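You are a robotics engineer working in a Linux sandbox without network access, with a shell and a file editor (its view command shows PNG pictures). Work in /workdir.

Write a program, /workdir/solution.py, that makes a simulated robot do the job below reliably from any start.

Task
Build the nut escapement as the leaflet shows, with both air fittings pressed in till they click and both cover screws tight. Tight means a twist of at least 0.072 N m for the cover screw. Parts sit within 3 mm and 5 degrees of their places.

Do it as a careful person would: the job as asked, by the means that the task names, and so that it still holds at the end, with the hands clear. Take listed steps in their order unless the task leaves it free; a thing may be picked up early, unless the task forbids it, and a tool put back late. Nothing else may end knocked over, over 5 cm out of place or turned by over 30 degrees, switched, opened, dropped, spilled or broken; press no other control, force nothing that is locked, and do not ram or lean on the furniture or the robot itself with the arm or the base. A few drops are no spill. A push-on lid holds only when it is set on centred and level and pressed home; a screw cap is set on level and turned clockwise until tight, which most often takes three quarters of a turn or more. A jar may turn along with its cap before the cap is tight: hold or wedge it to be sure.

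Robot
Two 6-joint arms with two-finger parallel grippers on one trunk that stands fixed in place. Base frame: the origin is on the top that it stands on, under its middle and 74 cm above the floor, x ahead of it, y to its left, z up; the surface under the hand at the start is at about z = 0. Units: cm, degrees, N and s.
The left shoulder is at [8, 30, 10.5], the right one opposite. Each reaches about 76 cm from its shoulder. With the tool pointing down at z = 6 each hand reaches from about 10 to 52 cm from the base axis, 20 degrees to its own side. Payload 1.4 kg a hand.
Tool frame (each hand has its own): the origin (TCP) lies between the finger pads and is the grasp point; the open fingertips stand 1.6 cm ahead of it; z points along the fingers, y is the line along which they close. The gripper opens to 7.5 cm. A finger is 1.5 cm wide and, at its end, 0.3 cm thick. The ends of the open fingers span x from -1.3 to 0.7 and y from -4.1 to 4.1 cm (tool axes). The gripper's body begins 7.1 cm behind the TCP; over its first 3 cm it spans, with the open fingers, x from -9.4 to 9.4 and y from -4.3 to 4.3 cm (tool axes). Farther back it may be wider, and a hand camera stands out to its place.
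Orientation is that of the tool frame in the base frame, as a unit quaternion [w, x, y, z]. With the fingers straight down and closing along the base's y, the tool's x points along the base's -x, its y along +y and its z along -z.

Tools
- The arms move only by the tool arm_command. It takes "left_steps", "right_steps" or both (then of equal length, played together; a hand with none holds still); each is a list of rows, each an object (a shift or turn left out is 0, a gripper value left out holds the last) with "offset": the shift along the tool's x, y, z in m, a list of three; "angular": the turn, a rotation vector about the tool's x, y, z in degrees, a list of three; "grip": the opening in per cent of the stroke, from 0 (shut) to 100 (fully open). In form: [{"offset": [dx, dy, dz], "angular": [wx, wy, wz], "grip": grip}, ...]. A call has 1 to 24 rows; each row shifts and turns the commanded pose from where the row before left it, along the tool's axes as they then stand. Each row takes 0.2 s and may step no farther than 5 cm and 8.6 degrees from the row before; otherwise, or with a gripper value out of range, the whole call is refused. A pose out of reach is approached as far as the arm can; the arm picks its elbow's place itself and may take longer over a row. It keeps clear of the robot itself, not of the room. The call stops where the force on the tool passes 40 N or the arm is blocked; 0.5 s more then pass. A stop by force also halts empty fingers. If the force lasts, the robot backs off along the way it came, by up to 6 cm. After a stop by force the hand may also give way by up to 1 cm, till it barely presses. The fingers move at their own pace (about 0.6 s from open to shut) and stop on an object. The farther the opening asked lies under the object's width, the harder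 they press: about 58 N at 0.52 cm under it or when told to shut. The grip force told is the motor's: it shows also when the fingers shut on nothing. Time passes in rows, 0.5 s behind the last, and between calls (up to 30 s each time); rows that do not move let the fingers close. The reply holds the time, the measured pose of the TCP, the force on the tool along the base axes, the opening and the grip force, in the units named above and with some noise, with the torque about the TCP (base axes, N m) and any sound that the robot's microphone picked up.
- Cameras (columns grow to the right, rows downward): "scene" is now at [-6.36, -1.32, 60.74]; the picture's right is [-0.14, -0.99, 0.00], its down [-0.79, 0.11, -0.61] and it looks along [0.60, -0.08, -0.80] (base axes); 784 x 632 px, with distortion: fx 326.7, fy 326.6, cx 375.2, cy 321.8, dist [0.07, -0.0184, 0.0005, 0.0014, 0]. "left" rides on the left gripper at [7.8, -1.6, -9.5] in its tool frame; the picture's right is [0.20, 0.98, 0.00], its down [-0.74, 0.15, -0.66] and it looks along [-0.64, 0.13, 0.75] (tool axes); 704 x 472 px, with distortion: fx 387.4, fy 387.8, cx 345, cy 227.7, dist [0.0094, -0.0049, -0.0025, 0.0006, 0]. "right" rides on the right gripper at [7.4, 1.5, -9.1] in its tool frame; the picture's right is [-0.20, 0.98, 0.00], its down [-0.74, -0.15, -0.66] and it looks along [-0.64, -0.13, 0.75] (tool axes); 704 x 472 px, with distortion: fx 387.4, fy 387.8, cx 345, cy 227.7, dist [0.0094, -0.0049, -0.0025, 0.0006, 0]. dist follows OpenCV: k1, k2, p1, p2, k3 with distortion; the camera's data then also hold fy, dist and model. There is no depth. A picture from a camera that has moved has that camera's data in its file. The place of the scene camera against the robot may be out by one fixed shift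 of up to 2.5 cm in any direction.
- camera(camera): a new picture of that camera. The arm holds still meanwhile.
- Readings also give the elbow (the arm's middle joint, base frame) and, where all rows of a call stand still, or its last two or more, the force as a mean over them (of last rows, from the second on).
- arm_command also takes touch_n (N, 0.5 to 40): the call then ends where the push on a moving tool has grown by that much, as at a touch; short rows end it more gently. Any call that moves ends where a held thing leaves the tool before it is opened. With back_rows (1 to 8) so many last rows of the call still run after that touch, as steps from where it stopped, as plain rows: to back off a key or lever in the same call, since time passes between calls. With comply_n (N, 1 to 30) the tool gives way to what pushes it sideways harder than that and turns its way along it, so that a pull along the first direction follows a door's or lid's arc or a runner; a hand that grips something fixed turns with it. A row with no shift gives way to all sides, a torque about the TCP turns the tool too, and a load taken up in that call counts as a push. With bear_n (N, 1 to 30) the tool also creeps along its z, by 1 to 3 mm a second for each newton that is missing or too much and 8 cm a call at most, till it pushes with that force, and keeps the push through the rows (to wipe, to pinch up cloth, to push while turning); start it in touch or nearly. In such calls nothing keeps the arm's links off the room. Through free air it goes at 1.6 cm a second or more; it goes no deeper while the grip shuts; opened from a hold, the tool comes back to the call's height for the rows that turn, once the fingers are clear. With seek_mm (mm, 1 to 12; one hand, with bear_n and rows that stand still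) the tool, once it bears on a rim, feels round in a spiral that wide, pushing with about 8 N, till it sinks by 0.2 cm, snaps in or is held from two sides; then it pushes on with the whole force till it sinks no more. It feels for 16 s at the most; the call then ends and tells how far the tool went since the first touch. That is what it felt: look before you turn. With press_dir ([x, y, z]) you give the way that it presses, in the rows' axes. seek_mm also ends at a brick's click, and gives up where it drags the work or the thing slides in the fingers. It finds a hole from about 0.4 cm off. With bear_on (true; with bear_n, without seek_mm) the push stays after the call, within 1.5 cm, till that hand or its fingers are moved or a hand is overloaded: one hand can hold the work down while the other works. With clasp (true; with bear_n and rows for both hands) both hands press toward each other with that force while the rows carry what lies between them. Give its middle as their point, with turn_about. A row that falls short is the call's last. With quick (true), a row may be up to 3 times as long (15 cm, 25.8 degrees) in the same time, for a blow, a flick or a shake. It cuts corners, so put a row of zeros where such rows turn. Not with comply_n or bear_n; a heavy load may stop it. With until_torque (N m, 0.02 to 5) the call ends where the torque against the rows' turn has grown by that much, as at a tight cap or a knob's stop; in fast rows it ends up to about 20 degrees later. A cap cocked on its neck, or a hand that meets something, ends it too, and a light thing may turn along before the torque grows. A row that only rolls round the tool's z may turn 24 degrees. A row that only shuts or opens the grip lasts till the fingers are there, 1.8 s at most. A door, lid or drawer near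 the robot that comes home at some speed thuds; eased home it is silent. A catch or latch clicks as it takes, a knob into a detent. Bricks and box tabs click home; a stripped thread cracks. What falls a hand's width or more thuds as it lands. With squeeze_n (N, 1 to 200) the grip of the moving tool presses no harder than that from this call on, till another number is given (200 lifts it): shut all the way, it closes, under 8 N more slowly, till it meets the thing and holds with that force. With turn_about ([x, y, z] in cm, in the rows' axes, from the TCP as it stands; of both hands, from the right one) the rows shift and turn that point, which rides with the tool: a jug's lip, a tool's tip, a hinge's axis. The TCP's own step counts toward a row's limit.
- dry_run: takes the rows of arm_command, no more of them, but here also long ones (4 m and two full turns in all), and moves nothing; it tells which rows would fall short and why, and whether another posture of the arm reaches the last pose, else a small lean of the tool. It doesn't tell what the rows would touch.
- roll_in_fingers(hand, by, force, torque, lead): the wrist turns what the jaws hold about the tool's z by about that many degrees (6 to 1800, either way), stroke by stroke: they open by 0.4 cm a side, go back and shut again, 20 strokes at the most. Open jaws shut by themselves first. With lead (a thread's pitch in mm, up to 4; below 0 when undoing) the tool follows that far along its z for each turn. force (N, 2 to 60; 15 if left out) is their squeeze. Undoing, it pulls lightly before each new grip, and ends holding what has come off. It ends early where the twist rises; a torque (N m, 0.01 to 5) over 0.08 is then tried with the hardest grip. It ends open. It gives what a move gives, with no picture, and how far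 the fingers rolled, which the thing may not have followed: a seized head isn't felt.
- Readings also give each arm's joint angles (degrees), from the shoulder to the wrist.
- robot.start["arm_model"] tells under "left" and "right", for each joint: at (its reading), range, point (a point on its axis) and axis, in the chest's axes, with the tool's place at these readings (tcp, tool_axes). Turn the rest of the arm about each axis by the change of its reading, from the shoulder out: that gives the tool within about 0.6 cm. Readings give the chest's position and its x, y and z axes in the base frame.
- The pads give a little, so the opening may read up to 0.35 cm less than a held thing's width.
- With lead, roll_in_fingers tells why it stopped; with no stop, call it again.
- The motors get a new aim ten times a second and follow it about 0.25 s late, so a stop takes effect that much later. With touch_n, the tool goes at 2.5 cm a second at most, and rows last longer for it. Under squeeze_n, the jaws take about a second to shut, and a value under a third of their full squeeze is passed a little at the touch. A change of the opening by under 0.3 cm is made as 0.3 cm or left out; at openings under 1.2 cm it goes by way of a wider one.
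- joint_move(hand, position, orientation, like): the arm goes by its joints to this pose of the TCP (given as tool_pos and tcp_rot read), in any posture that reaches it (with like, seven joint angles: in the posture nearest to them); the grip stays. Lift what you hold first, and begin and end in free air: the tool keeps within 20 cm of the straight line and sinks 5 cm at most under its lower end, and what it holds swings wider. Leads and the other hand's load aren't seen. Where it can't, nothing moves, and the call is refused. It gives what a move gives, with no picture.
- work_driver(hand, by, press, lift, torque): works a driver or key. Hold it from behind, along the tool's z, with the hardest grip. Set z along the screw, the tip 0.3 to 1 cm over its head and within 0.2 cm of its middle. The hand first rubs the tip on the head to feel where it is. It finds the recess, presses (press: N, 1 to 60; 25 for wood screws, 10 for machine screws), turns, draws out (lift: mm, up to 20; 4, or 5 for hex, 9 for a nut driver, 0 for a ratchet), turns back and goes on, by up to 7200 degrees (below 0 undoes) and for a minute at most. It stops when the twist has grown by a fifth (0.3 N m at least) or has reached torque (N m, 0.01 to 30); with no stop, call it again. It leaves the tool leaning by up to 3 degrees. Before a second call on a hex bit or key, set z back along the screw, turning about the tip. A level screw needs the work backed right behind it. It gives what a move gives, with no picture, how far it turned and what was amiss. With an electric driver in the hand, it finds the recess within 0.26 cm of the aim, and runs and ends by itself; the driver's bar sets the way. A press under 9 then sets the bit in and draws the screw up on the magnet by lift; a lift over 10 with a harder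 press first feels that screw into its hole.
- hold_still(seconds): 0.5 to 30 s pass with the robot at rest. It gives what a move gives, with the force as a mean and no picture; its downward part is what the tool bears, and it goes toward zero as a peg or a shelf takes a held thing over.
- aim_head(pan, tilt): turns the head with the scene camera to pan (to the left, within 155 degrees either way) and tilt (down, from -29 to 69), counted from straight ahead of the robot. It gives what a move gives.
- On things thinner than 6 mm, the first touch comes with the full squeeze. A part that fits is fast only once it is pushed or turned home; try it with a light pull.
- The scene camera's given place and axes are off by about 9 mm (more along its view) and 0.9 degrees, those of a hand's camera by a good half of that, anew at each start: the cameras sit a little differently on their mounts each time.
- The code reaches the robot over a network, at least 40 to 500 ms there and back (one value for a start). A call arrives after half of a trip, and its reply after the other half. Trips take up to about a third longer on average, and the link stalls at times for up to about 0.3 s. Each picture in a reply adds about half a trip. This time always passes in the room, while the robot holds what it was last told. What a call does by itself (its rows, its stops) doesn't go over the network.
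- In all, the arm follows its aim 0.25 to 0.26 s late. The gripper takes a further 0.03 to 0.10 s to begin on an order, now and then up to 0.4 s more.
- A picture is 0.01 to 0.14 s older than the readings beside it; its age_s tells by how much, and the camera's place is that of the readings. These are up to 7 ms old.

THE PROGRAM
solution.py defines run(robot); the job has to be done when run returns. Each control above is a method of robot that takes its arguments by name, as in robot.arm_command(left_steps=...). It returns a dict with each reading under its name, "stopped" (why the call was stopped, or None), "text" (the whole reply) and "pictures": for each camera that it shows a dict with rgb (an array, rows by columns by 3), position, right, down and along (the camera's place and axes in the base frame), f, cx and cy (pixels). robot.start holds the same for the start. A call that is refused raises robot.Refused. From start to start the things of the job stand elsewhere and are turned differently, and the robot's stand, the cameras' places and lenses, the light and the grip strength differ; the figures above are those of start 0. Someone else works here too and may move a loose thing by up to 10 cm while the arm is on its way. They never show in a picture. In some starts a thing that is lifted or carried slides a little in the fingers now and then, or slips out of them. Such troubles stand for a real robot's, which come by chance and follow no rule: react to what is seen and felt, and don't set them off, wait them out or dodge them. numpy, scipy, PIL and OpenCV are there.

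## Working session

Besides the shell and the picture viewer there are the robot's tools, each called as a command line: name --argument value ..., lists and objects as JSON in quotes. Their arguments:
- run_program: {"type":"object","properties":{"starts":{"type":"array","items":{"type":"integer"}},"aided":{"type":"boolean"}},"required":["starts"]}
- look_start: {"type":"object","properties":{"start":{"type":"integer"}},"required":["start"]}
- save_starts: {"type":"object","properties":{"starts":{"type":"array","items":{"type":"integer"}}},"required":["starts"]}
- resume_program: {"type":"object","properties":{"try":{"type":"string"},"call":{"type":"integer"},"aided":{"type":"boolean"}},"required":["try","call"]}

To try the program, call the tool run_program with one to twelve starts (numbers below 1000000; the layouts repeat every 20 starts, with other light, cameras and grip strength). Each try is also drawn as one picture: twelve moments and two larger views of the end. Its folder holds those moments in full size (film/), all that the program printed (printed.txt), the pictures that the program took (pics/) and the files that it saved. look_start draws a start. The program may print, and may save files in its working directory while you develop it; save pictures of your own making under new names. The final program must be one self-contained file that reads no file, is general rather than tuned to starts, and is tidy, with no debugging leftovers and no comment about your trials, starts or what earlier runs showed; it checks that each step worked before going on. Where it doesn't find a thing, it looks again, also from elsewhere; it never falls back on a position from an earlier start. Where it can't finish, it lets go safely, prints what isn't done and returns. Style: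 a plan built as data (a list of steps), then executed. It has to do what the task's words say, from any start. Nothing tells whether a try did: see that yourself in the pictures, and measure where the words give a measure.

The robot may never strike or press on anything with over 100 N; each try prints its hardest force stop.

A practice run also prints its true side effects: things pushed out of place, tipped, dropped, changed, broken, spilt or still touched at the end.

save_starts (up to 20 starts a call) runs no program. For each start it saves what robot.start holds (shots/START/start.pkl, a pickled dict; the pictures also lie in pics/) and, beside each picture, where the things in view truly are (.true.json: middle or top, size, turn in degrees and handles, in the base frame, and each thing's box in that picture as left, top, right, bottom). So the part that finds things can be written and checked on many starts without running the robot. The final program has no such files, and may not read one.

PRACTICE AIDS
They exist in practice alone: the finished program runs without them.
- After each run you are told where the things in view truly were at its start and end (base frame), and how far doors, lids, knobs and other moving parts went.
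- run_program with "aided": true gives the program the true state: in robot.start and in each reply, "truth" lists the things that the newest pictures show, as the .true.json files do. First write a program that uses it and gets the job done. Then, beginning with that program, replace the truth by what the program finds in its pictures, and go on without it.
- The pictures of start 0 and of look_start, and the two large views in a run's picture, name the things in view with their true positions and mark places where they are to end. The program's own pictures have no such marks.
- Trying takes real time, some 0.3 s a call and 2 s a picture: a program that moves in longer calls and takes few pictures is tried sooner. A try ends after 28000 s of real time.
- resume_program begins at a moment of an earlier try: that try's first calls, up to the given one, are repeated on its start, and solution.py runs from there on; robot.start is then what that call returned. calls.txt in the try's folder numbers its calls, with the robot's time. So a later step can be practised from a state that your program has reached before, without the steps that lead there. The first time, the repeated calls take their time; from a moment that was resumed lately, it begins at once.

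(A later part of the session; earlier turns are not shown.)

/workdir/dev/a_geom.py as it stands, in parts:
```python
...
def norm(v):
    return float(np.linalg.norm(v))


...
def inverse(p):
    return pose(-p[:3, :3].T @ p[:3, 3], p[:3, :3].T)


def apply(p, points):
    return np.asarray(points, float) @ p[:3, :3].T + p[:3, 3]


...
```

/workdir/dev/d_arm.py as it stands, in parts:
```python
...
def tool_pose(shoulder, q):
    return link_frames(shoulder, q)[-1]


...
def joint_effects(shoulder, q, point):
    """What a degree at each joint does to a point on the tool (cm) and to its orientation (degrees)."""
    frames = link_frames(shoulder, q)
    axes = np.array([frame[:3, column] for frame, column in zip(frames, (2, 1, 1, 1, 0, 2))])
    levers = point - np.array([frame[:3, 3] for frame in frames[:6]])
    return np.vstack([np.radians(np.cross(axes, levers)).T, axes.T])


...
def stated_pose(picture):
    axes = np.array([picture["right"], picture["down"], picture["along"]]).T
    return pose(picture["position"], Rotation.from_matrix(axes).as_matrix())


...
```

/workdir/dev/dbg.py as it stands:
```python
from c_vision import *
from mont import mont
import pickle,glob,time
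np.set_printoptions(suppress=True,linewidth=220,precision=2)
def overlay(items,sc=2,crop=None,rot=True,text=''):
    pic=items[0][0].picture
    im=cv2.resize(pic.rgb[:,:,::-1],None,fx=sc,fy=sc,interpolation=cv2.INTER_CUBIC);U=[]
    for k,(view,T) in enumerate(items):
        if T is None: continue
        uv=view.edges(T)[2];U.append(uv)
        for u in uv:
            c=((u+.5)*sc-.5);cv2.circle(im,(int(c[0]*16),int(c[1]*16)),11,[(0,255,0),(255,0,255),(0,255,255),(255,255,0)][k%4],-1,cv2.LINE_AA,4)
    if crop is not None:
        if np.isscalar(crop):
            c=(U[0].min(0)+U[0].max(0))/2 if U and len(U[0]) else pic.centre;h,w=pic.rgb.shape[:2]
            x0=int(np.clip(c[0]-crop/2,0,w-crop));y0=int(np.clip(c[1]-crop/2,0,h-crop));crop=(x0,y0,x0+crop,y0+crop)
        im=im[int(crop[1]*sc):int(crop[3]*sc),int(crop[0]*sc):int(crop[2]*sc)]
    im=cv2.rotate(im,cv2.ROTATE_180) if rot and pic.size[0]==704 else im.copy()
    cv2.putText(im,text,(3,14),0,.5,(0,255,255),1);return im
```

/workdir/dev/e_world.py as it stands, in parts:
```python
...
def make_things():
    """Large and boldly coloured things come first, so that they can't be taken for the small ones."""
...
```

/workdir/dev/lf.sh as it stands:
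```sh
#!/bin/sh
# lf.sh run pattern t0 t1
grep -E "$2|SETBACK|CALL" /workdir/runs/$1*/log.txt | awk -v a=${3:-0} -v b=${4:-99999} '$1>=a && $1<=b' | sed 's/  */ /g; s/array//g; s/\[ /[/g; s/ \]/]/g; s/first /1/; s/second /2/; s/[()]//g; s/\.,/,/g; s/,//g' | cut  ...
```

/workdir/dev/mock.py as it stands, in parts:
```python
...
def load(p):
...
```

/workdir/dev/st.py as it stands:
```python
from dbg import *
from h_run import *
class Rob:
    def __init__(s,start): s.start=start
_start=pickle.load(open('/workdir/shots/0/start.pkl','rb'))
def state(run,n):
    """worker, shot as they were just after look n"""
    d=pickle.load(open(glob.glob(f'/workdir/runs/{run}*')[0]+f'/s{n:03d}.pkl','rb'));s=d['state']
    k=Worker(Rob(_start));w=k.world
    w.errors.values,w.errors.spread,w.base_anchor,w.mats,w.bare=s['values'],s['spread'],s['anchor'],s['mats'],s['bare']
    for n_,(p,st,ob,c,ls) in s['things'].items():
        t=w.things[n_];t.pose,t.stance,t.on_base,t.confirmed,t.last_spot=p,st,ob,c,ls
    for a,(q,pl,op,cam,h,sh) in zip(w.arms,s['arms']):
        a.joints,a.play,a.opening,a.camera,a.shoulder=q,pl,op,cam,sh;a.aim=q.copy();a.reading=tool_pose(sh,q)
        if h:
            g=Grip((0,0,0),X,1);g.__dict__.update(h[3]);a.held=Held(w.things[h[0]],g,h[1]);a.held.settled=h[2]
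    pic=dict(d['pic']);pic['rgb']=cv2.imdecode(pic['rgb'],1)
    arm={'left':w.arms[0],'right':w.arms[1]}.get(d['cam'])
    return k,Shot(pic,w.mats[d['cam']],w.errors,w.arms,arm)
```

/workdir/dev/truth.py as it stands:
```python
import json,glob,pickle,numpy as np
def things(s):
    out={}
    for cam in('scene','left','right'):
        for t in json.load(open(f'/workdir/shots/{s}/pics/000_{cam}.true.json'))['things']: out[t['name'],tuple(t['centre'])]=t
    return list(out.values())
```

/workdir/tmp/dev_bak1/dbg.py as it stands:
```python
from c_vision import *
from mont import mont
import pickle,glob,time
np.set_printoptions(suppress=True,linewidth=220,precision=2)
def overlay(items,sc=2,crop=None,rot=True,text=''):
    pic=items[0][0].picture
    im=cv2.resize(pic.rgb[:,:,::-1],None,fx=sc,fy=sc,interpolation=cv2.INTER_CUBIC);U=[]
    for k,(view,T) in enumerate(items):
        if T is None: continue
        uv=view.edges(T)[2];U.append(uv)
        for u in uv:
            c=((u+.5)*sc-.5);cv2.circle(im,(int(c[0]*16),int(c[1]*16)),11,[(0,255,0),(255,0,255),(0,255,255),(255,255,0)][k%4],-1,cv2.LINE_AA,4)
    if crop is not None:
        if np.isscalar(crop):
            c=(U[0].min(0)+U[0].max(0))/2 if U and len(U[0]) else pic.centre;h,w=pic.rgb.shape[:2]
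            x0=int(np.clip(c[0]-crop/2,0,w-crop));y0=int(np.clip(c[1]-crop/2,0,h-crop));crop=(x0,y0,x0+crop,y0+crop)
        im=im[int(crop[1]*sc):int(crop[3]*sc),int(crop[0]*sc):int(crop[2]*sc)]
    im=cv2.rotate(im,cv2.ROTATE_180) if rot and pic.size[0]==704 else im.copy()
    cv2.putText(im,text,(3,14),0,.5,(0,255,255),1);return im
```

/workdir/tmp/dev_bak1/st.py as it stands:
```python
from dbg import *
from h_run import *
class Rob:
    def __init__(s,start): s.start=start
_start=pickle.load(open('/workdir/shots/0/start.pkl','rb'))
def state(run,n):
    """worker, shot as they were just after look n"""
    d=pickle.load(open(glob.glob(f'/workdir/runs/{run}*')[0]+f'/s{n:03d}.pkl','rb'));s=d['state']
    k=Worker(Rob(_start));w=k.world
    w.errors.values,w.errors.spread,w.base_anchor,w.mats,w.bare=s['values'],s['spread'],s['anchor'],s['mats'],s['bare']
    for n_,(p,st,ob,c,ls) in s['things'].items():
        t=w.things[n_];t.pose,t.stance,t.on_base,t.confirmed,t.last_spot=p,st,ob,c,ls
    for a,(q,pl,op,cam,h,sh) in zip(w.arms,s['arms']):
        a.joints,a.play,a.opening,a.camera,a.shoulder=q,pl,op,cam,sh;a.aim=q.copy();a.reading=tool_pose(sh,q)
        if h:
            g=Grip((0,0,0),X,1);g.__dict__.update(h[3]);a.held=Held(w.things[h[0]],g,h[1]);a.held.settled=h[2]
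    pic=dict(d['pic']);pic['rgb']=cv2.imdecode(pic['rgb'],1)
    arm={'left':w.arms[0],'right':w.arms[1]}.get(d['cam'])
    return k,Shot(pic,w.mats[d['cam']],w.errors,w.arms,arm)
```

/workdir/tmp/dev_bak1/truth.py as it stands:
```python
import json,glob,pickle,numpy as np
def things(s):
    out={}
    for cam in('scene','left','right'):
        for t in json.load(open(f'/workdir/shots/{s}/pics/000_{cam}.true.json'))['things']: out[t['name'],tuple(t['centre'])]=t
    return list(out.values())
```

View /workdir/tmp/a.png

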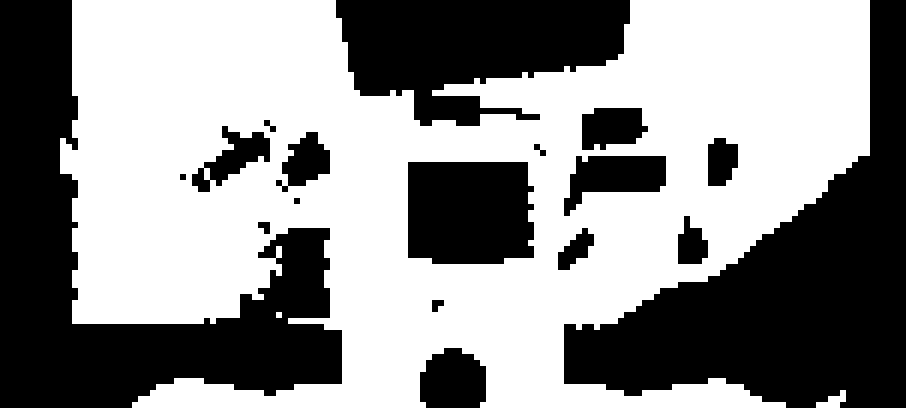

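resume_program --try "025_start56" --call 41 --aided true

```text
start 56: the program ran to its end; ended at 109 s after 15 calls; force stops 0; side effects: none; picture: runs/026_start56/film.png
truly, at the start (base frame, cm): brass wear plate middle [14.6, 23.5, 1.6], turned -89.0 degrees; track rail middle [21.0, 23.6, 1.7], turned -89.0 degrees; track rail middle [25.6, 23.7, 1.7], turned -89.0 degrees; amber cover middle [37.4, 33.0, 1.5], turned -57.0 degrees; white shuttle middle [35.4, -42.9, 1.4], turned -98.0 degrees; red guide middle [21.3, -19.8, 0.9], turned -135.0 degrees; air cylinder middle [22.7, -37.5, 1.4], turned 98.0 degrees; orange sensor middle [27.3, -18.3, 2.6], turned 169.0 degrees; air fitting middle [13.0, 2.3, 0.6], turned 162.0 degrees; air fitting middle [38.1, -13.8, 0.6], turned 36.0 degrees; cover screw middle [40.4, -23.5, 2.4], turned -84.0 degrees; cover screw middle [40.8, -27.9, 2.4], turned -84.0 degrees; screw holder middle [40.6, -25.7, 1.3], turned -84.0 degrees; cover rest middle [36.8, 23.4, 0.6], turned -62.0 degrees; fitting stand middle [33.0, -26.5, 1.2], turned -90.0 degrees; plate rest middle [19.0, 23.6, 0.6], turned -89.0 degrees
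truly, at the end (base frame, cm): brass wear plate middle [14.6, 23.5, 1.6], turned -89.0 degrees; track rail middle [21.0, 23.6, 1.7], turned -89.0 degrees; track rail middle [25.6, 23.7, 1.7], turned -89.0 degrees; amber cover middle [37.4, 33.0, 1.5], turned -57.0 degrees; white shuttle middle [35.4, -42.9, 1.4], turned -98.0 degrees; red guide middle [21.3, -19.8, 0.9], turned -135.0 degrees; air cylinder middle [22.7, -37.5, 1.4], turned 98.0 degrees; orange sensor middle [27.3, -18.3, 2.6], turned 169.0 degrees; air fitting middle [13.0, 2.3, 0.6], turned 162.0 degrees; air fitting middle [38.1, -13.8, 0.6], turned 36.0 degrees; cover screw middle [40.4, -23.5, 2.4], turned -84.0 degrees; cover screw middle [40.8, -27.9, 2.4], turned -84.0 degrees; plate rest middle [19.0, 23.6, 0.6], turned -89.0 degrees; escapement base middle [27.8, -2.8, 2.2], turned -90.0 degrees; cover rest middle [36.8, 23.4, 0.6], turned -62.0 degrees; fitting stand middle [33.0, -26.5, 1.2], turned -90.0 degrees
right [79, 32, 90, 17, -10, -11] right hand would fall short: row 1 (row 1: the arm would meet the robot's body; short by 3.3 cm and 0.0 degrees; no clear posture reaches the last pose from here)
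right [79, 35, 81, 33, -8, -12] right hand would fall short: row 1 (row 1: the arm would meet the robot's body; short by 2.2 cm and 4.0 degrees; no clear posture reaches the last pose from here; it does with the tool turned by [-1.0, 25.0, 16.0] degrees about th
right [76, 35, 81, 33, -8, -12] every row is in reach
right [73, 35, 81, 33, -8, -12] every row is in reach
right [79, 30, 88, 33, -8, -12] every row is in reach
None
None
None
None
left [-67, 8, 132, 67, -6, 20] left hand would fall short: row 1 (row 1: the arm would meet the robot's body; short by 2.6 cm and 7.0 degrees; no clear posture reaches the last pose from here)
left [-67, 15, 132, 70, -9, 18] left hand would fall short: row 1 (row 1: the arm would meet the robot's body; short by 4.3 cm and 15.0 degrees; no clear posture reaches the last pose from here)
left [-69, 18, 127, 71, -8, 17] left hand would fall short: row 1 (row 1: the arm would meet the robot's body; short by 2.2 cm and 9.0 degrees; no clear posture reaches the last pose from here)
left [-69, 12, 127, 68, -5, 19] every row is in reach
```

```bash
cd /workdir/dev; cat mock.py | sed -n 1,30p; cat > t46.py <<'E'
import re,glob,pickle,collections,numpy as np,sys
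from truth import things
R=collections.defaultdict(list)
for d in sorted(glob.glob('/workdir/runs/%s_*'%sys.argv[1])):
    s=int(d.split('start')[1]);T=things(s%20);cam={}
    for l in open(d+'/log.txt'):
        m=re.match(r'\s*([\d.]+) #(\d+)\s+seen ([a-z ]+) \[(.*?)\] yaw (\S+) tilt (\S+) sup (\S+) in (\S+) out (\S+) vis (\S+) ?(loose)?',l)
        if not m: continue
        n=int(m[2]);name=m[3].replace('first ','').replace('second ','');c=np.array(m[4].split(),float)
        if n not in cam: cam[n]=pickle.load(open(d+'/s%03d.pkl'%n,'rb'))
        P=cam[n];key={'holder':'screw holder','stand':'fitting stand'}.get(name,name)
        tt=[t for t in T if t['name'].endswith(key)]
        if not tt: continue
        err=min(np.linalg.norm((c-t['centre'])[:2]) for t in tt);sc=P['pic']['f']/np.linalg.norm(c-P['pic']['position'])
        R[name,P['cam']=='scene',sc>11].append((err<2.2 and not m[11],)+tuple(map(float,m.group(7,8,9,10)))+(s,n))
for k in sorted(R):
    a=np.array(R[k],float);t=a[a[:,0]>0];f=a[a[:,0]==0]
    if k[1] or k[2]:
        pc=lambda x:'/'.join('%.2f'%v for v in np.percentile(x,[0,10,50])) if len(x) else '-'
        print('%-11s %-5s'%(k[0],'scene' if k[1] else 'near'),'n',len(t),'sup',pc(t[:,1]),'in',pc(t[:,2]),'out',pc(t[:,3]),'vis',pc(t[:,4]),'| other',len(f),pc(f[:,1]))
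E
python3 t46.py 025
```

```text
from dbg import *
from e_world import *
LOGS=sorted(glob.glob('/workdir/runs/00[67]_start*/log.pkl'))
class Rob:
    def __init__(s,start): s.start=start
TN={'base':'escapement base','leaflet':'leaflet','guide':'red guide','plate':'brass wear plate','stand':'fitting stand','driver':'bench screwdriver','rail':'track rail','cover':'amber cover','plate rest':'plate rest','cover rest':'cover rest','holder':'screw holder','shuttle':'white shuttle','cylinder':'air cylinder','sensor':'orange sensor','fitting':'air fitting','screw':'cover screw'}
def tname(n): return TN[n.replace('first ','').replace('second ','')]
def load(p):
    d=pickle.load(open(p,'rb'));w=World(Rob(d['start']));L=d['log']
    for k,a in enumerate(w.arms):
        views=[]
        for e in L[3*k:3*k+3]:
            pic=Picture(e['pic'],w.mats[a.side]);pic.blind[385:]=1
            views.append(View(pic,fingers_shape(e['joints'][a.side][2])))
        exp=inverse(a.camera)
        a.camera=inverse(best_fit(views,exp,carried(spread_of(.35,.35,.9,.6,.6,.6),exp),6).seen)
    return d,w
def shot_of(w,e):
    for a in w.arms:
        q,pl,op=e['joints'][a.side];a.errors.drift(a.side,q-a.joints);a.joints,a.play,a.opening=q,pl,op
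    arm={'left':w.arms[0],'right':w.arms[1]}.get(e['cam'])
    return Shot(e['pic'],w.mats[e['cam']],w.errors,w.arms,arm)
def terr(d,thing,P=None):
    P=thing.pose if P is None else P
    c=apply(P,thing.shape.middle);T=[t for t in d['truth'] if t['name']==tname(thing.name)]
    if not T: return np.full(3,np.nan),np.nan
    t=min(T,key=lambda t:norm(c-t['centre']))
    per=thing.period
    return c-t['centre'],wrap((yaw_of(P)-t['yaw'])*360/per)*per/360
def allowed(s,m): return 4-m<s[0]<68+m and abs(s[1])<60+m
cover       near  n 12 sup 0.76/0.78/0.91 in 0.62/0.66/0.76 out 0.90/0.94/0.97 vis 0.56/0.57/0.80 | other 22 0.72/0.84/0.88
cover rest  near  n 15 sup 0.71/0.82/0.88 in 0.73/0.77/0.89 out 0.76/0.95/0.96 vis 0.48/0.51/0.83 | other 17 0.59/0.66/0.82
cylinder    near  n 24 sup 0.85/0.89/0.93 in 0.71/0.86/0.94 out 0.76/0.96/0.99 vis 0.51/0.87/1.00 | other 13 0.73/0.74/0.82
driver      near  n 9 sup 0.66/0.67/0.71 in 0.72/0.73/0.79 out 0.98/0.99/0.99 vis 0.58/0.72/0.84 | other 0 -
fitting     near  n 78 sup 0.71/0.77/0.85 in 0.64/0.80/0.89 out 0.94/0.99/0.99 vis 0.47/0.92/1.00 | other 129 0.53/0.64/0.75
guide       near  n 49 sup 0.79/0.92/0.94 in 0.80/0.86/0.92 out 0.90/0.97/0.99 vis 0.45/0.60/1.00 | other 3 0.95/0.95/0.95
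holder      near  n 67 sup 0.84/0.89/0.92 in 0.85/0.91/0.94 out 0.69/0.92/0.98 vis 0.51/0.55/0.87 | other 0 -
leaflet     scene n 1 sup 0.96/0.96/0.96 in 0.94/0.94/0.94 out 0.68/0.68/0.68 vis 1.00/1.00/1.00 | other 0 -
plate       near  n 49 sup 0.91/0.93/0.95 in 0.80/0.87/0.92 out 0.94/0.98/0.99 vis 0.37/0.61/0.85 | other 18 0.90/0.95/0.95
plate rest  near  n 11 sup 0.66/0.74/0.86 in 0.70/0.75/0.82 out 0.94/0.95/0.96 vis 0.37/0.47/0.50 | other 14 0.72/0.86/0.91
rail        near  n 123 sup 0.86/0.91/0.94 in 0.67/0.78/0.92 out 0.48/0.77/0.95 vis 0.52/0.66/0.87 | other 19 0.68/0.75/0.88
screw       near  n 8 sup 0.72/0.76/0.88 in 0.97/0.98/0.99 out 0.01/0.01/0.06 vis 0.44/0.45/0.53 | other 58 0.53/0.58/0.74
sensor      near  n 62 sup 0.71/0.78/0.87 in 0.48/0.53/0.62 out 0.88/0.98/0.99 vis 0.54/0.59/1.00 | other 8 0.74/0.84/0.89
shuttle     near  n 34 sup 0.84/0.87/0.93 in 0.72/0.78/0.86 out 0.79/0.95/0.99 vis 0.56/0.71/1.00 | other 2 0.82/0.83/0.86
stand       near  n 70 sup 0.86/0.91/0.94 in 0.81/0.91/0.95 out 0.66/0.94/0.98 vis 0.50/0.54/0.72 | other 3 0.92/0.92/0.92
```

```bash
cd /workdir/dev; sh lf.sh 025_start47 "plan|SITS|ENTER|closed|RECOVER|SET_DOWN" 380 1000 150 | head -40; sh lf.sh 025_start53 "seen (first rail|second rail|stand)|forget (first rail|stand)|plan" 0 330 130 | head -24
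```

```text
 391.7 #49 SITS cylinder True [0.03 -0.01 0.01 0.02 -0.08 0.18] sup 0.93
 391.7 #49 plan 1fitting 'right' [0.  0.  1.6] 'tilt 10' [-2 44 66 60 -2 -2.] False [49.18 -42.32 0.52]
 395.8 #50 plan 1fitting 'right' [0.  0.  1.6] 'tilt 10' [-2 46 65 61 -4 -11.] False [53.34 -38.76 0.52]
 407.2 #51 closed 1.04 1.28
 407.2 #51 SET_DOWN
 421.4 #52 plan 1fitting 'right' [0.  0.  1.9] 'tilt 40' [-16 23 107 13 -17 -14.] True None
 423.6 #53 plan 1fitting 'right' [0.  0.  1.9] 'tilt 40' [-14 23 109 12 -15 -12.] True None
 434.1 #54 closed 1.08 1.28
 434.1 #54 ENTER
 454.9 #57 SITS 1fitting True [-0. -0.04 0. 0.04 0.03 -5.08] sup 0.93
 465.9 #58 closed 1.16 1.15
 472.1 #58 CALL arm_command None | ['heard: snap']
 477.5 #59 SITS 1fitting True [-0.01 -0.04 0. 0.02 -0.03 -6.22] sup 0.91
 477.5 #59 plan 2fitting 'right' [0.  0.  1.6] 'tilt 10' [13 8 125 59 -1 6.] False [18. -16.36 0.52]
 481.9 #60 plan 2fitting 'right' [0.  0.  1.6] 'tilt 10' [12 7 125 59 -1 6.] False [18. -16.36 0.52]
 491.5 #61 closed 1.16 1.28
 491.5 #61 SET_DOWN
 506.6 #62 plan 2fitting 'left' [0.  0.  1.9] 'tilt 40' [-72 20 111 9 12 13.] True None
 520.0 #63 plan 2fitting 'left' [0.  0.  1.6] 'tilt 10' [-72 49 57 63 4 20.] False [18.87 -16.04 0.52]
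 525.7 #64 plan 2fitting 'left' [0.  0.  1.6] 'tilt 10' [-72 49 58 63 4 20.] False [18.87 -16.04 0.52]
 536.3 #65 closed 1.04 1.28
 536.3 #65 SET_DOWN
 545.1 #66 CALL arm_command stopped in row 5 left hand: the force on the tool passed its limit at 40 N the readings are from after the stop; the comma
 545.1 #66 SETBACK the left arm was stopped
 545.1 #66 RECOVER
 549.7 #66 ENTER
 557.4 #66 CALL arm_command stopped in row 16 left hand: the force on the tool passed its limit at 40 N the readings are from after the stop; the comm
 557.4 #66 SETBACK the left arm was stopped
 557.4 #66 RECOVER
 562.3 #66 ENTER
 568.8 #66 CALL arm_command stopped in row 16 left hand: the force on the tool passed its limit at 40 N the readings are from after the stop; the comm
 568.8 #66 SETBACK the left arm was stopped
 568.8 #66 RECOVER
 573.3 #66 ENTER
 580.0 #66 CALL arm_command stopped in row 16 left hand: the force on the tool passed its limit at 43 N the readings are from after the stop; the comm
 580.0 #66 SETBACK the left arm was stopped
 580.0 #66 RECOVER
 584.5 #66 ENTER
 594.6 #66 CALL arm_command stopped in row 13 left hand: the force on the tool passed its limit at 40 N the readings are from after the stop; the comm
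 594.6 #66 SETBACK the left arm was stopped
 48.5 #11 seen stand [37.86 -2.05 1.23] yaw -90 tilt 0 sup 0.94 in 0.93 out 0.98 vis 1.00 
 48.5 #11 seen 1rail [35.6 -0.97 1.68] yaw 90 tilt 0 sup 0.74 in 0.64 out 0.94 vis 0.76 
 48.5 #11 seen 2rail [35.56 -2.78 1.69] yaw 90 tilt 0 sup 0.80 in 0.70 out 0.97 vis 0.35 
 80.1 #15 plan plate 'left' [0.  0.  0.4] 'tilt 0' [60 -1 128 54 -1 -22.] True None
 84.2 #16 plan plate 'left' [0.  0.  0.4] 'tilt 0' [60 -2 128 54 -1 -22.] True None
 139.7 #20 plan 1rail None True None
 152.1 #21 seen stand [37.82 -1.94 1.17] yaw -91 tilt 0 sup 0.91 in 0.98 out 0.98 vis 0.60 
 152.1 #21 seen 1rail [37.72 -3.03 3.83] yaw 92 tilt 46 sup 0.81 in 0.98 out 0.54 vis 0.92 loose
 152.1 #21 plan 1rail None True None
 159.0 #22 seen stand [37.72 -1.95 1.19] yaw -90 tilt 0 sup 0.93 in 0.95 out 0.99 vis 0.88 
 159.0 #22 seen 1rail [37.98 -3.2 4.07] yaw 91 tilt 56 sup 0.75 in 0.90 out 0.51 vis 0.92 loose
 159.0 #22 plan 1rail None True None
 171.7 #23 seen stand [38. -1.77 1.2] yaw -90 tilt 0 sup 0.95 in 0.93 out 0.99 vis 0.81 
 171.7 #23 seen 1rail [35.48 -2.67 2.29] yaw -90 tilt 115 sup 0.95 in 0.57 out 0.58 vis 0.92 loose
 171.7 #23 plan 1rail None True None
 171.7 #23 SETBACK no grasp fits the 1rail where it lies
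 175.9 #23 plan 1rail None True None
 185.7 #24 seen stand [37.82 -1.97 1.19] yaw -91 tilt 0 sup 0.91 in 0.94 out 0.96 vis 0.83 
 185.7 #24 seen 1rail [34.83 -3.49 2.77] yaw -86 tilt 123 sup 0.93 in 0.93 out 0.51 vis 0.93 loose
 185.7 #24 plan 1rail None True None
 189.2 #25 seen stand [37.66 -1.97 1.19] yaw -91 tilt 0 sup 0.94 in 0.99 out 0.99 vis 0.63 
 189.2 #25 seen 1rail [35.21 -1.07 2.22] yaw 86 tilt 65 sup 0.93 in 0.58 out 0.60 vis 0.94 loose
 189.2 #25 plan 1rail None True None
 195.9 #26 seen stand [37.73 -1.98 1.17] yaw -90 tilt 0 sup 0.95 in 0.98 out 0.99 vis 0.65 
```

```bash
cd /workdir/dev; cat > t47.py <<'E'
from st import *
import collections
D=collections.defaultdict(list)
for d in sorted(glob.glob('/workdir/runs/025_*')):
    M=pickle.load(open(d+'/moves.pkl','rb'));H={}
    for f in sorted(glob.glob(d+'/s*.pkl'))[10:70]:
        for a in pickle.load(open(f,'rb'))['state']['arms']:
            if a[4]: H.setdefault(a[4][0],[]).append(a[4][1])
    T=make_things();last={}
    for side,t,aim,q,held,rows,F,op in M:
        sh=np.array([6,30 if side=='left' else -30,10.5]);P=tool_pose(sh,q)
        if side in last and rows>=2 and held in H and 'fit' not in held and P[2,3]>7 and np.abs(aim-q).max()<7:
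            way=np.sign(q-last[side])*(np.abs(q-last[side])>1)
            g=math.degrees(.01)*joint_effects(sh,q,apply(P@H[held][0],T[held].shape.middle))[2]/STIFFNESS
            for j in range(1,6):
                if way[j] and abs(aim-q)[j]>0.01: D[held.split()[-1]].append((g[j],(aim-q)[j]-way[j]*FRICTION_LAG[j]))
        last[side]=q
for k,v in D.items():
    g,l=np.array(v).T;W=g@l/(g@g)
    for _ in range(5): w=1/(1+((l-W*g)/.5)**2);W=(w*g)@l/((w*g)@g)
    print(k,len(v),'W %.2f'%W,'rms',np.median(abs(l)).round(2),np.median(abs(l-W*g)).round(2))
E
python3 t47.py; for r in 42 44; do sh lf.sh 025_start$r "held . ?.*screw|SITS.*screw|SCREW_IN|height" 0 9999 140 | grep -A14 -m1 SCREW_IN | cut -c1-135; done
```

```text
plate 79 W 4.08 rms 0.63 0.28
rail 155 W 0.98 rms 0.27 0.22
guide 77 W 0.26 rms 0.23 0.24
shuttle 109 W 0.37 rms 0.24 0.25
cylinder 69 W 0.46 rms 0.34 0.34
cover 11 W 0.49 rms 0.59 0.68
```

```bash
cd /workdir/dev; for r in 40 42 44 52 53 55 57; do echo == $r; grep -E "held (first|second) screw|SITS (first|second) screw|SCREW_IN|stroke" /workdir/runs/025_start$r/log.txt | sed 's/  */ /g; s/np.float64//g' | awk '/stroke/{n++; if(n>26)next} {print}' | cut -c1-125 | head -34; done | head -120
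```

```text
== 40
== 42
1328.3 #107 held first screw [ 0.05 -0.03 0.02 0.53 -0.04 -0.11] sup 0.92 n 63 open 0.76 true err [0. 0.12 0.07] tilt 0.7/2
1336.9 #108 held first screw [ 0.06 -0.02 0.03 0.56 -0.03 -0.14] sup 0.91 n 63 open 0.76 true err [0.02 0.07 0.01] tilt 0.4/1
1350.5 #109 SITS first screw True [-0.01 0.04 -0.01 -0.07 -0.03 -7.38] sup 0.92
1395.7 #112 stroke 0 left 0.44 depth 0.12 twist 0.003 idle 0.053 True 0.76 [(3.3, 110.0)]
1417.3 #112 stroke 1 left 0.40 depth 0.12 twist 0.010 idle 0.053 True 0.76 [(3.2, -76.0)]
1438.1 #112 stroke 2 left 0.36 depth 0.12 twist 0.003 idle 0.053 True 0.72 [(3.2, 99.0)]
1458.7 #112 stroke 3 left 0.32 depth 0.12 twist 0.013 idle 0.053 True 0.76 [(3.2, -94.0)]
1484.4 #113 stroke 4 left 0.27 depth 0.12 twist 0.020 idle 0.053 True 0.79 [(3.1, 80.0)]
1509.6 #113 stroke 5 left 0.23 depth 0.12 twist 0.010 idle 0.053 True 0.79 [(3.1, -110.0)]
1533.1 #113 stroke 6 left 0.19 depth 0.12 twist -0.007 idle 0.053 True 0.76 [(3.0, 57.0)]
1555.3 #113 stroke 7 left 0.14 depth 0.12 twist 0.020 idle 0.053 True 0.76 [(3.0, -134.0)]
1579.3 #114 stroke 8 left 0.10 depth 0.12 twist 0.020 idle 0.053 True 0.79 [(2.9, 34.0)]
1602.1 #114 stroke 9 left 0.06 depth 0.12 twist -0.003 idle 0.053 True 0.76 [(2.9, -158.0)]
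1628.0 #115 stroke 10 left 0.02 depth 0.12 twist 0.000 idle 0.053 True 0.72 [(2.9, 10.0)]
1655.2 #116 stroke 11 left 0.00 depth 0.12 twist 0.087 idle 0.053 True 0.76 [(2.8, -100.0)]
1682.7 #117 stroke 12 left -0.00 depth 0.19 twist 0.140 idle 0.053 True 0.76 [(2.8, -102.0)]
1705.0 #118 stroke 13 left 0.00 depth 0.19 twist 0.137 idle 0.053 True 0.72 [(2.8, -105.0)]
== 44
1044.7 #85 held first screw [ 0.06 0.02 0.03 -0.37 0.35 -0.14] sup 0.82 n 34 open 0.78 true err [-0.03 -0.04 -0.09] tilt 0.8/
1055.2 #86 held first screw [ 0.05 0.01 0.02 -0.38 0.23 -0.15] sup 0.80 n 34 open 0.78 true err [ 0.11 0.04 -0.02] tilt 0.5/2
1091.0 #87 SITS first screw True [-0.03 0.01 0. -0.03 -0.08 6.02] sup 0.80
1136.9 #90 stroke 0 left 0.45 depth 0.12 twist -0.010 idle 0.053 True 0.78 [(3.3, 132.0)]
1158.8 #90 stroke 1 left 0.41 depth 0.12 twist -0.023 idle 0.053 True 0.78 [(3.2, -53.0)]
1179.7 #90 stroke 2 left 0.37 depth 0.12 twist 0.010 idle 0.053 True 0.78 [(3.2, 112.0)]
1200.4 #90 stroke 3 left 0.32 depth 0.12 twist 0.010 idle 0.053 True 0.78 [(3.2, -77.0)]
1223.1 #91 stroke 4 left 0.28 depth 0.12 twist 0.027 idle 0.053 True 0.78 [(3.1, 94.0)]
1244.5 #91 stroke 5 left 0.24 depth 0.12 twist 0.003 idle 0.053 True 0.78 [(3.1, -102.0)]
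1265.3 #91 stroke 6 left 0.19 depth 0.12 twist 0.007 idle 0.053 True 0.78 [(3.0, 69.0)]
1289.3 #91 stroke 7 left 0.15 depth 0.12 twist 0.000 idle 0.053 True 0.78 [(3.0, -123.0)]
1312.0 #92 stroke 8 left 0.11 depth 0.12 twist -0.007 idle 0.053 True 0.78 [(2.9, 45.0)]
1332.4 #92 stroke 9 left 0.07 depth 0.12 twist -0.003 idle 0.053 True 0.78 [(2.9, -146.0)]
1356.5 #93 stroke 10 left 0.02 depth 0.12 twist -0.007 idle 0.053 True 0.78 [(2.9, 22.0)]
1381.2 #94 stroke 11 left -0.00 depth 0.12 twist 0.050 idle 0.053 True 0.74 [(2.8, -152.0)]
1405.8 #95 stroke 12 left 0.00 depth 0.19 twist 0.070 idle 0.053 True 0.74 [(2.8, -153.0)]
1430.3 #96 stroke 13 left -0.00 depth 0.26 twist 0.087 idle 0.053 True 0.71 [(2.8, -156.0)]
1456.5 #97 stroke 14 left 0.00 depth 0.33 twist 0.090 idle 0.053 True 0.74 [(2.8, -158.0)]
1484.6 #98 stroke 15 left -0.00 depth 0.40 twist 0.103 idle 0.053 True 0.74 [(2.8, -158.0)]
1509.8 #99 stroke 16 left 0.00 depth 0.45 twist 0.087 idle 0.053 True 0.74 [(2.8, -158.0)]
1533.2 #100 stroke 17 left -0.00 depth 0.45 twist 0.110 idle 0.053 True 0.74 [(2.8, -160.0)]
1556.6 #101 stroke 18 left -0.00 depth 0.45 twist 0.087 idle 0.053 True 0.74 [(2.8, -160.0)]
1579.8 #102 stroke 19 left 0.00 depth 0.45 twist 0.100 idle 0.053 True 0.74 [(2.8, -160.0)]
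1602.9 #103 stroke 20 left -0.00 depth 0.45 twist 0.087 idle 0.053 True 0.78 [(2.8, -161.0)]
1626.6 #104 stroke 21 left -0.00 depth 0.45 twist 0.107 idle 0.053 True 0.74 [(2.8, -161.0)]
1651.4 #105 stroke 22 left -0.00 depth 0.45 twist 0.120 idle 0.053 True 0.74 [(2.8, -161.0)]
1676.3 #106 stroke 23 left 0.00 depth 0.45 twist 0.100 idle 0.053 True 0.74 [(2.8, -161.0)]
1700.9 #107 stroke 24 left -0.00 depth 0.45 twist 0.110 idle 0.053 True 0.74 [(2.8, -161.0)]
1727.4 #108 stroke 25 left 0.00 depth 0.45 twist 0.107 idle 0.053 True 0.74 [(2.8, -161.0)]
== 52
 684.7 #78 held first screw [-0.06 0.01 -0.02 -0.05 -0.1 0.04] sup 0.77 n 56 open 0.78 true err [-0.24 0.36 0.03] tilt 0.4/2
 693.1 #79 held first screw [-0.03 0.01 -0.01 -0.05 -0.15 0.02] sup 0.79 n 56 open 0.78 true err [-0.29 0.26 0.02] tilt 0.9/2
 727.0 #80 held first screw [ 0.02 -0.02 -0.01 -0.3 -0.74 0.09] sup 0.77 n 53 open 0.78 true err [-0.2 0.33 -0.01] tilt 2.0/3
 733.3 #81 held first screw [-0. -0.02 -0.02 -0.28 -0.22 0.07] sup 0.78 n 53 open 0.78 true err [-0.17 0.21 0.03] tilt 0.3/1
 763.5 #82 held first screw [ 0.03 -0.02 -0. -0.34 -0.47 0.07] sup 0.76 n 53 open 0.78 true err [-0.22 0.25 -0.06] tilt 1.1/2
 767.2 #83 held first screw [ 0.02 -0.03 -0.01 -0.35 -0.21 0.09] sup 0.77 n 54 open 0.78 true err [-0.14 0.38 -0.03] tilt 0.4
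 802.1 #84 held first screw [ 0.36 -0.01 -0.1 -0.87 -1.08 0.16] sup 0.87 n 59 open 0.78 true err [ 0.05 -0.01 0.02] tilt 2.1/
 809.5 #85 held first screw [ 0.36 -0.01 -0.11 -0.99 -1.06 0.17] sup 0.88 n 61 open 0.78 true err [0.03 0.02 0.03] tilt 0.7/1
 823.1 #86 SITS first screw True [-0.02 0.04 -0.01 -0.09 -0.05 -6.21] sup 0.87
 855.7 #89 stroke 0 left 0.44 depth 0.12 twist 0.013 idle 0.043 True 0.78 [(3.3, 158.0)]
 873.3 #89 stroke 1 left 0.39 depth 0.12 twist 0.000 idle 0.043 True 0.78 [(3.2, -26.0)]
 891.2 #89 stroke 2 left 0.35 depth 0.12 twist 0.007 idle 0.043 True 0.78 [(3.2, 148.0)]
 911.9 #89 stroke 3 left 0.31 depth 0.12 twist -0.003 idle 0.043 True 0.78 [(3.2, -48.0)]
 932.9 #90 stroke 4 left 0.26 depth 0.12 twist 0.017 idle 0.043 True 0.78 [(3.1, 125.0)]
 950.8 #90 stroke 5 left 0.22 depth 0.12 twist -0.003 idle 0.043 True 0.78 [(3.1, -62.0)]
 968.3 #90 stroke 6 left 0.18 depth 0.12 twist -0.007 idle 0.043 True 0.78 [(3.0, 107.0)]
 988.1 #90 stroke 7 left 0.14 depth 0.12 twist 0.007 idle 0.043 True 0.78 [(3.0, -84.0)]
1009.5 #91 stroke 8 left 0.09 depth 0.12 twist -0.010 idle 0.043 True 0.78 [(2.9, 85.0)]
1027.5 #91 stroke 9 left 0.05 depth 0.12 twist -0.010 idle 0.043 True 0.78 [(2.9, -107.0)]
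1048.0 #92 stroke 10 left 0.01 depth 0.12 twist 0.003 idle 0.043 True 0.78 [(2.9, 63.0)]
1068.3 #93 stroke 11 left 0.00 depth 0.19 twist 0.103 idle 0.043 True 0.74 [(2.8, -94.0)]
1087.3 #94 stroke 12 left -0.00 depth 0.26 twist 0.120 idle 0.043 True 0.74 [(2.8, -94.0)]
1106.5 #95 stroke 13 left 0.00 depth 0.26 twist 0.107 idle 0.043 True 0.74 [(2.8, -95.0)]
1125.6 #96 stroke 14 left -0.00 depth 0.33 twist 0.080 idle 0.043 True 0.72 [(2.8, -104.0)]
1147.0 #97 stroke 15 left 0.00 depth 0.40 twist 0.073 idle 0.043 True 0.72 [(2.8, -107.0)]
1166.3 #98 stroke 16 left 0.00 depth 0.45 twist 0.110 idle 0.043 True 0.72 [(2.8, -110.0)]
1188.9 #99 stroke 17 left -0.00 depth 0.45 twist 0.103 idle 0.043 True 0.72 [(2.8, -111.0)]
1209.4 #100 stroke 18 left 0.00 depth 0.45 twist 0.133 idle 0.043 True 0.72 [(2.8, -112.0)]
1234.2 #104 held second screw [-0.01 -0.05 -0.03 0.98 1.43 -0.2 ] sup 0.87 n 62 open 0.78 true err [-0.14 0.29 -0.11] tilt 2.
1239.2 #105 held second screw [-0.01 -0.05 -0.03 0.96 1.5 -0.2 ] sup 0.88 n 62 open 0.78 true err [-0.11 0.28 -0.1 ] tilt 0.8
1271.8 #106 held second screw [-0.02 -0.04 -0.03 0.96 0.89 -0.17] sup 0.88 n 62 open 0.78 true err [-0.18 0.33 0.01] tilt 1.9
1279.3 #107 held second screw [-0.01 -0.04 -0.02 0.97 1.48 -0.21] sup 0.89 n 62 open 0.78 true err [-0.07 0.28 -0.07] tilt 1.
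1314.0 #108 held second screw [-0.02 -0.04 -0.03 0.83 0.71 -0.15] sup 0.87 n 62 open 0.78 true err [-0.18 0.26 -0.04] tilt 2.
1319.1 #109 held second screw [-0. -0.04 -0.02 0.88 1.82 -0.2 ] sup 0.87 n 62 open 0.78 true err [-0.09 0.21 -0.13] tilt 0.8/
== 53
== 55
== 57
```

```bash
cd /workdir; ls tmp | head -50; ls runs | tr '\n' ' '; grep -il "twist\|torque\|tight" runs/025_start42/* 2>/dev/null | head
```

```text
R20.pkl
R21.pkl
R22.pkl
R24.pkl
R26.pkl
R27.pkl
R28.pkl
R31.pkl
R32.pkl
R33.pkl
R34.pkl
R35.pkl
R38.pkl
a.png
b.png
baseT.pkl
baseT1.0.pkl
baseT2.2.pkl
c20.png
c21.png
c22.png
c24.png
c26.png
c27.png
c28.png
c31.png
c32.png
c33.png
c34.png
c35.png
c38.png
dev_bak1
fing.pkl
fing2.pkl
g0.png
g1.png
g2.png
g3.png
g4.png
kin.pkl
log.txt
mask_left.npy
mask_right.npy
med_left.png
med_right.png
o1
o2
s20.png
s21.png
s22.png
002_start1 003_start0 004_start0 005_start15 005_start17 005_start3 006_start20 006_start33 007_start21 007_start22 007_start24 007_start26 007_start27 007_start28 007_start31 007_start32 007_start34 007_start35 007_start38 008_start23 008_start25 009_start21 010_start21 011_start21 012_start21 013_start21 014_start20 014_start22 014_start24 015_start24 016_start20 016_start24 017_start20 017_start24 018_start20 018_start23 018_start24 018_start28 019_start20 019_start23 019_start25 019_start27 019_start28 020_start25 020_start27 020_start28 021_start26 021_start29 021_start30 021_start41 022_start26 022_start29 022_start30 023_start26 023_start27 023_start29 023_start30 024_start26 024_start29 024_start30 025_start40 025_start42 025_start44 025_start47 025_start50 025_start51 025_start52 025_start53 025_start55 025_start56 025_start57 025_start59 026_start56 runs/025_start42/log.txt
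runs/025_start42/solution.py
```

```bash
cd /workdir/dev; cat > t48.py <<'E'
from st import *
best=[]
for f in sorted(glob.glob('/workdir/runs/025_start5[259]/s*.pkl'))[::2]:
    d=pickle.load(open(f,'rb'))
    L=d['state']['things']['leaflet'][0]
    if L is None or d['cam']=='scene': continue
    p=d['pic'];C=stated_pose(p);q=apply(inverse(C)@L,[(-15.5,-7,4),(-5,-7,4),(-15.5,-4.5,8),(15.5,-7,4)])
    for i in (0,):
        u=q[i,:2]/q[i,2]*p['f']
        if q[i,2]>0 and abs(u[0])<200 and -150<u[1]<80: best.append((q[i,2],f))
best.sort();print(best[:4])
ims=[cv2.resize(cv2.rotate(cv2.imdecode(pickle.load(open(f,'rb'))['pic']['rgb'],1)[:,:,::-1].copy(),cv2.ROTATE_180),None,fx=1.4,fy=1.4,interpolation=cv2.INTER_CUBIC) for _,f in best[:2]]
cv2.imwrite('/workdir/tmp/a.png',np.hstack(ims))
E
python3 t48.py
```

```text
[(np.float64(21.48292024121859), '/workdir/runs/025_start55/s070.pkl'), (np.float64(36.732802384820516), '/workdir/runs/025_start59/s072.pkl'), (np.float64(46.71106523037295), '/workdir/runs/025_start59/s010.pkl'), (np.float64(48.015531039201214), '/workdir/runs/025_start55/s010.pkl')]
```

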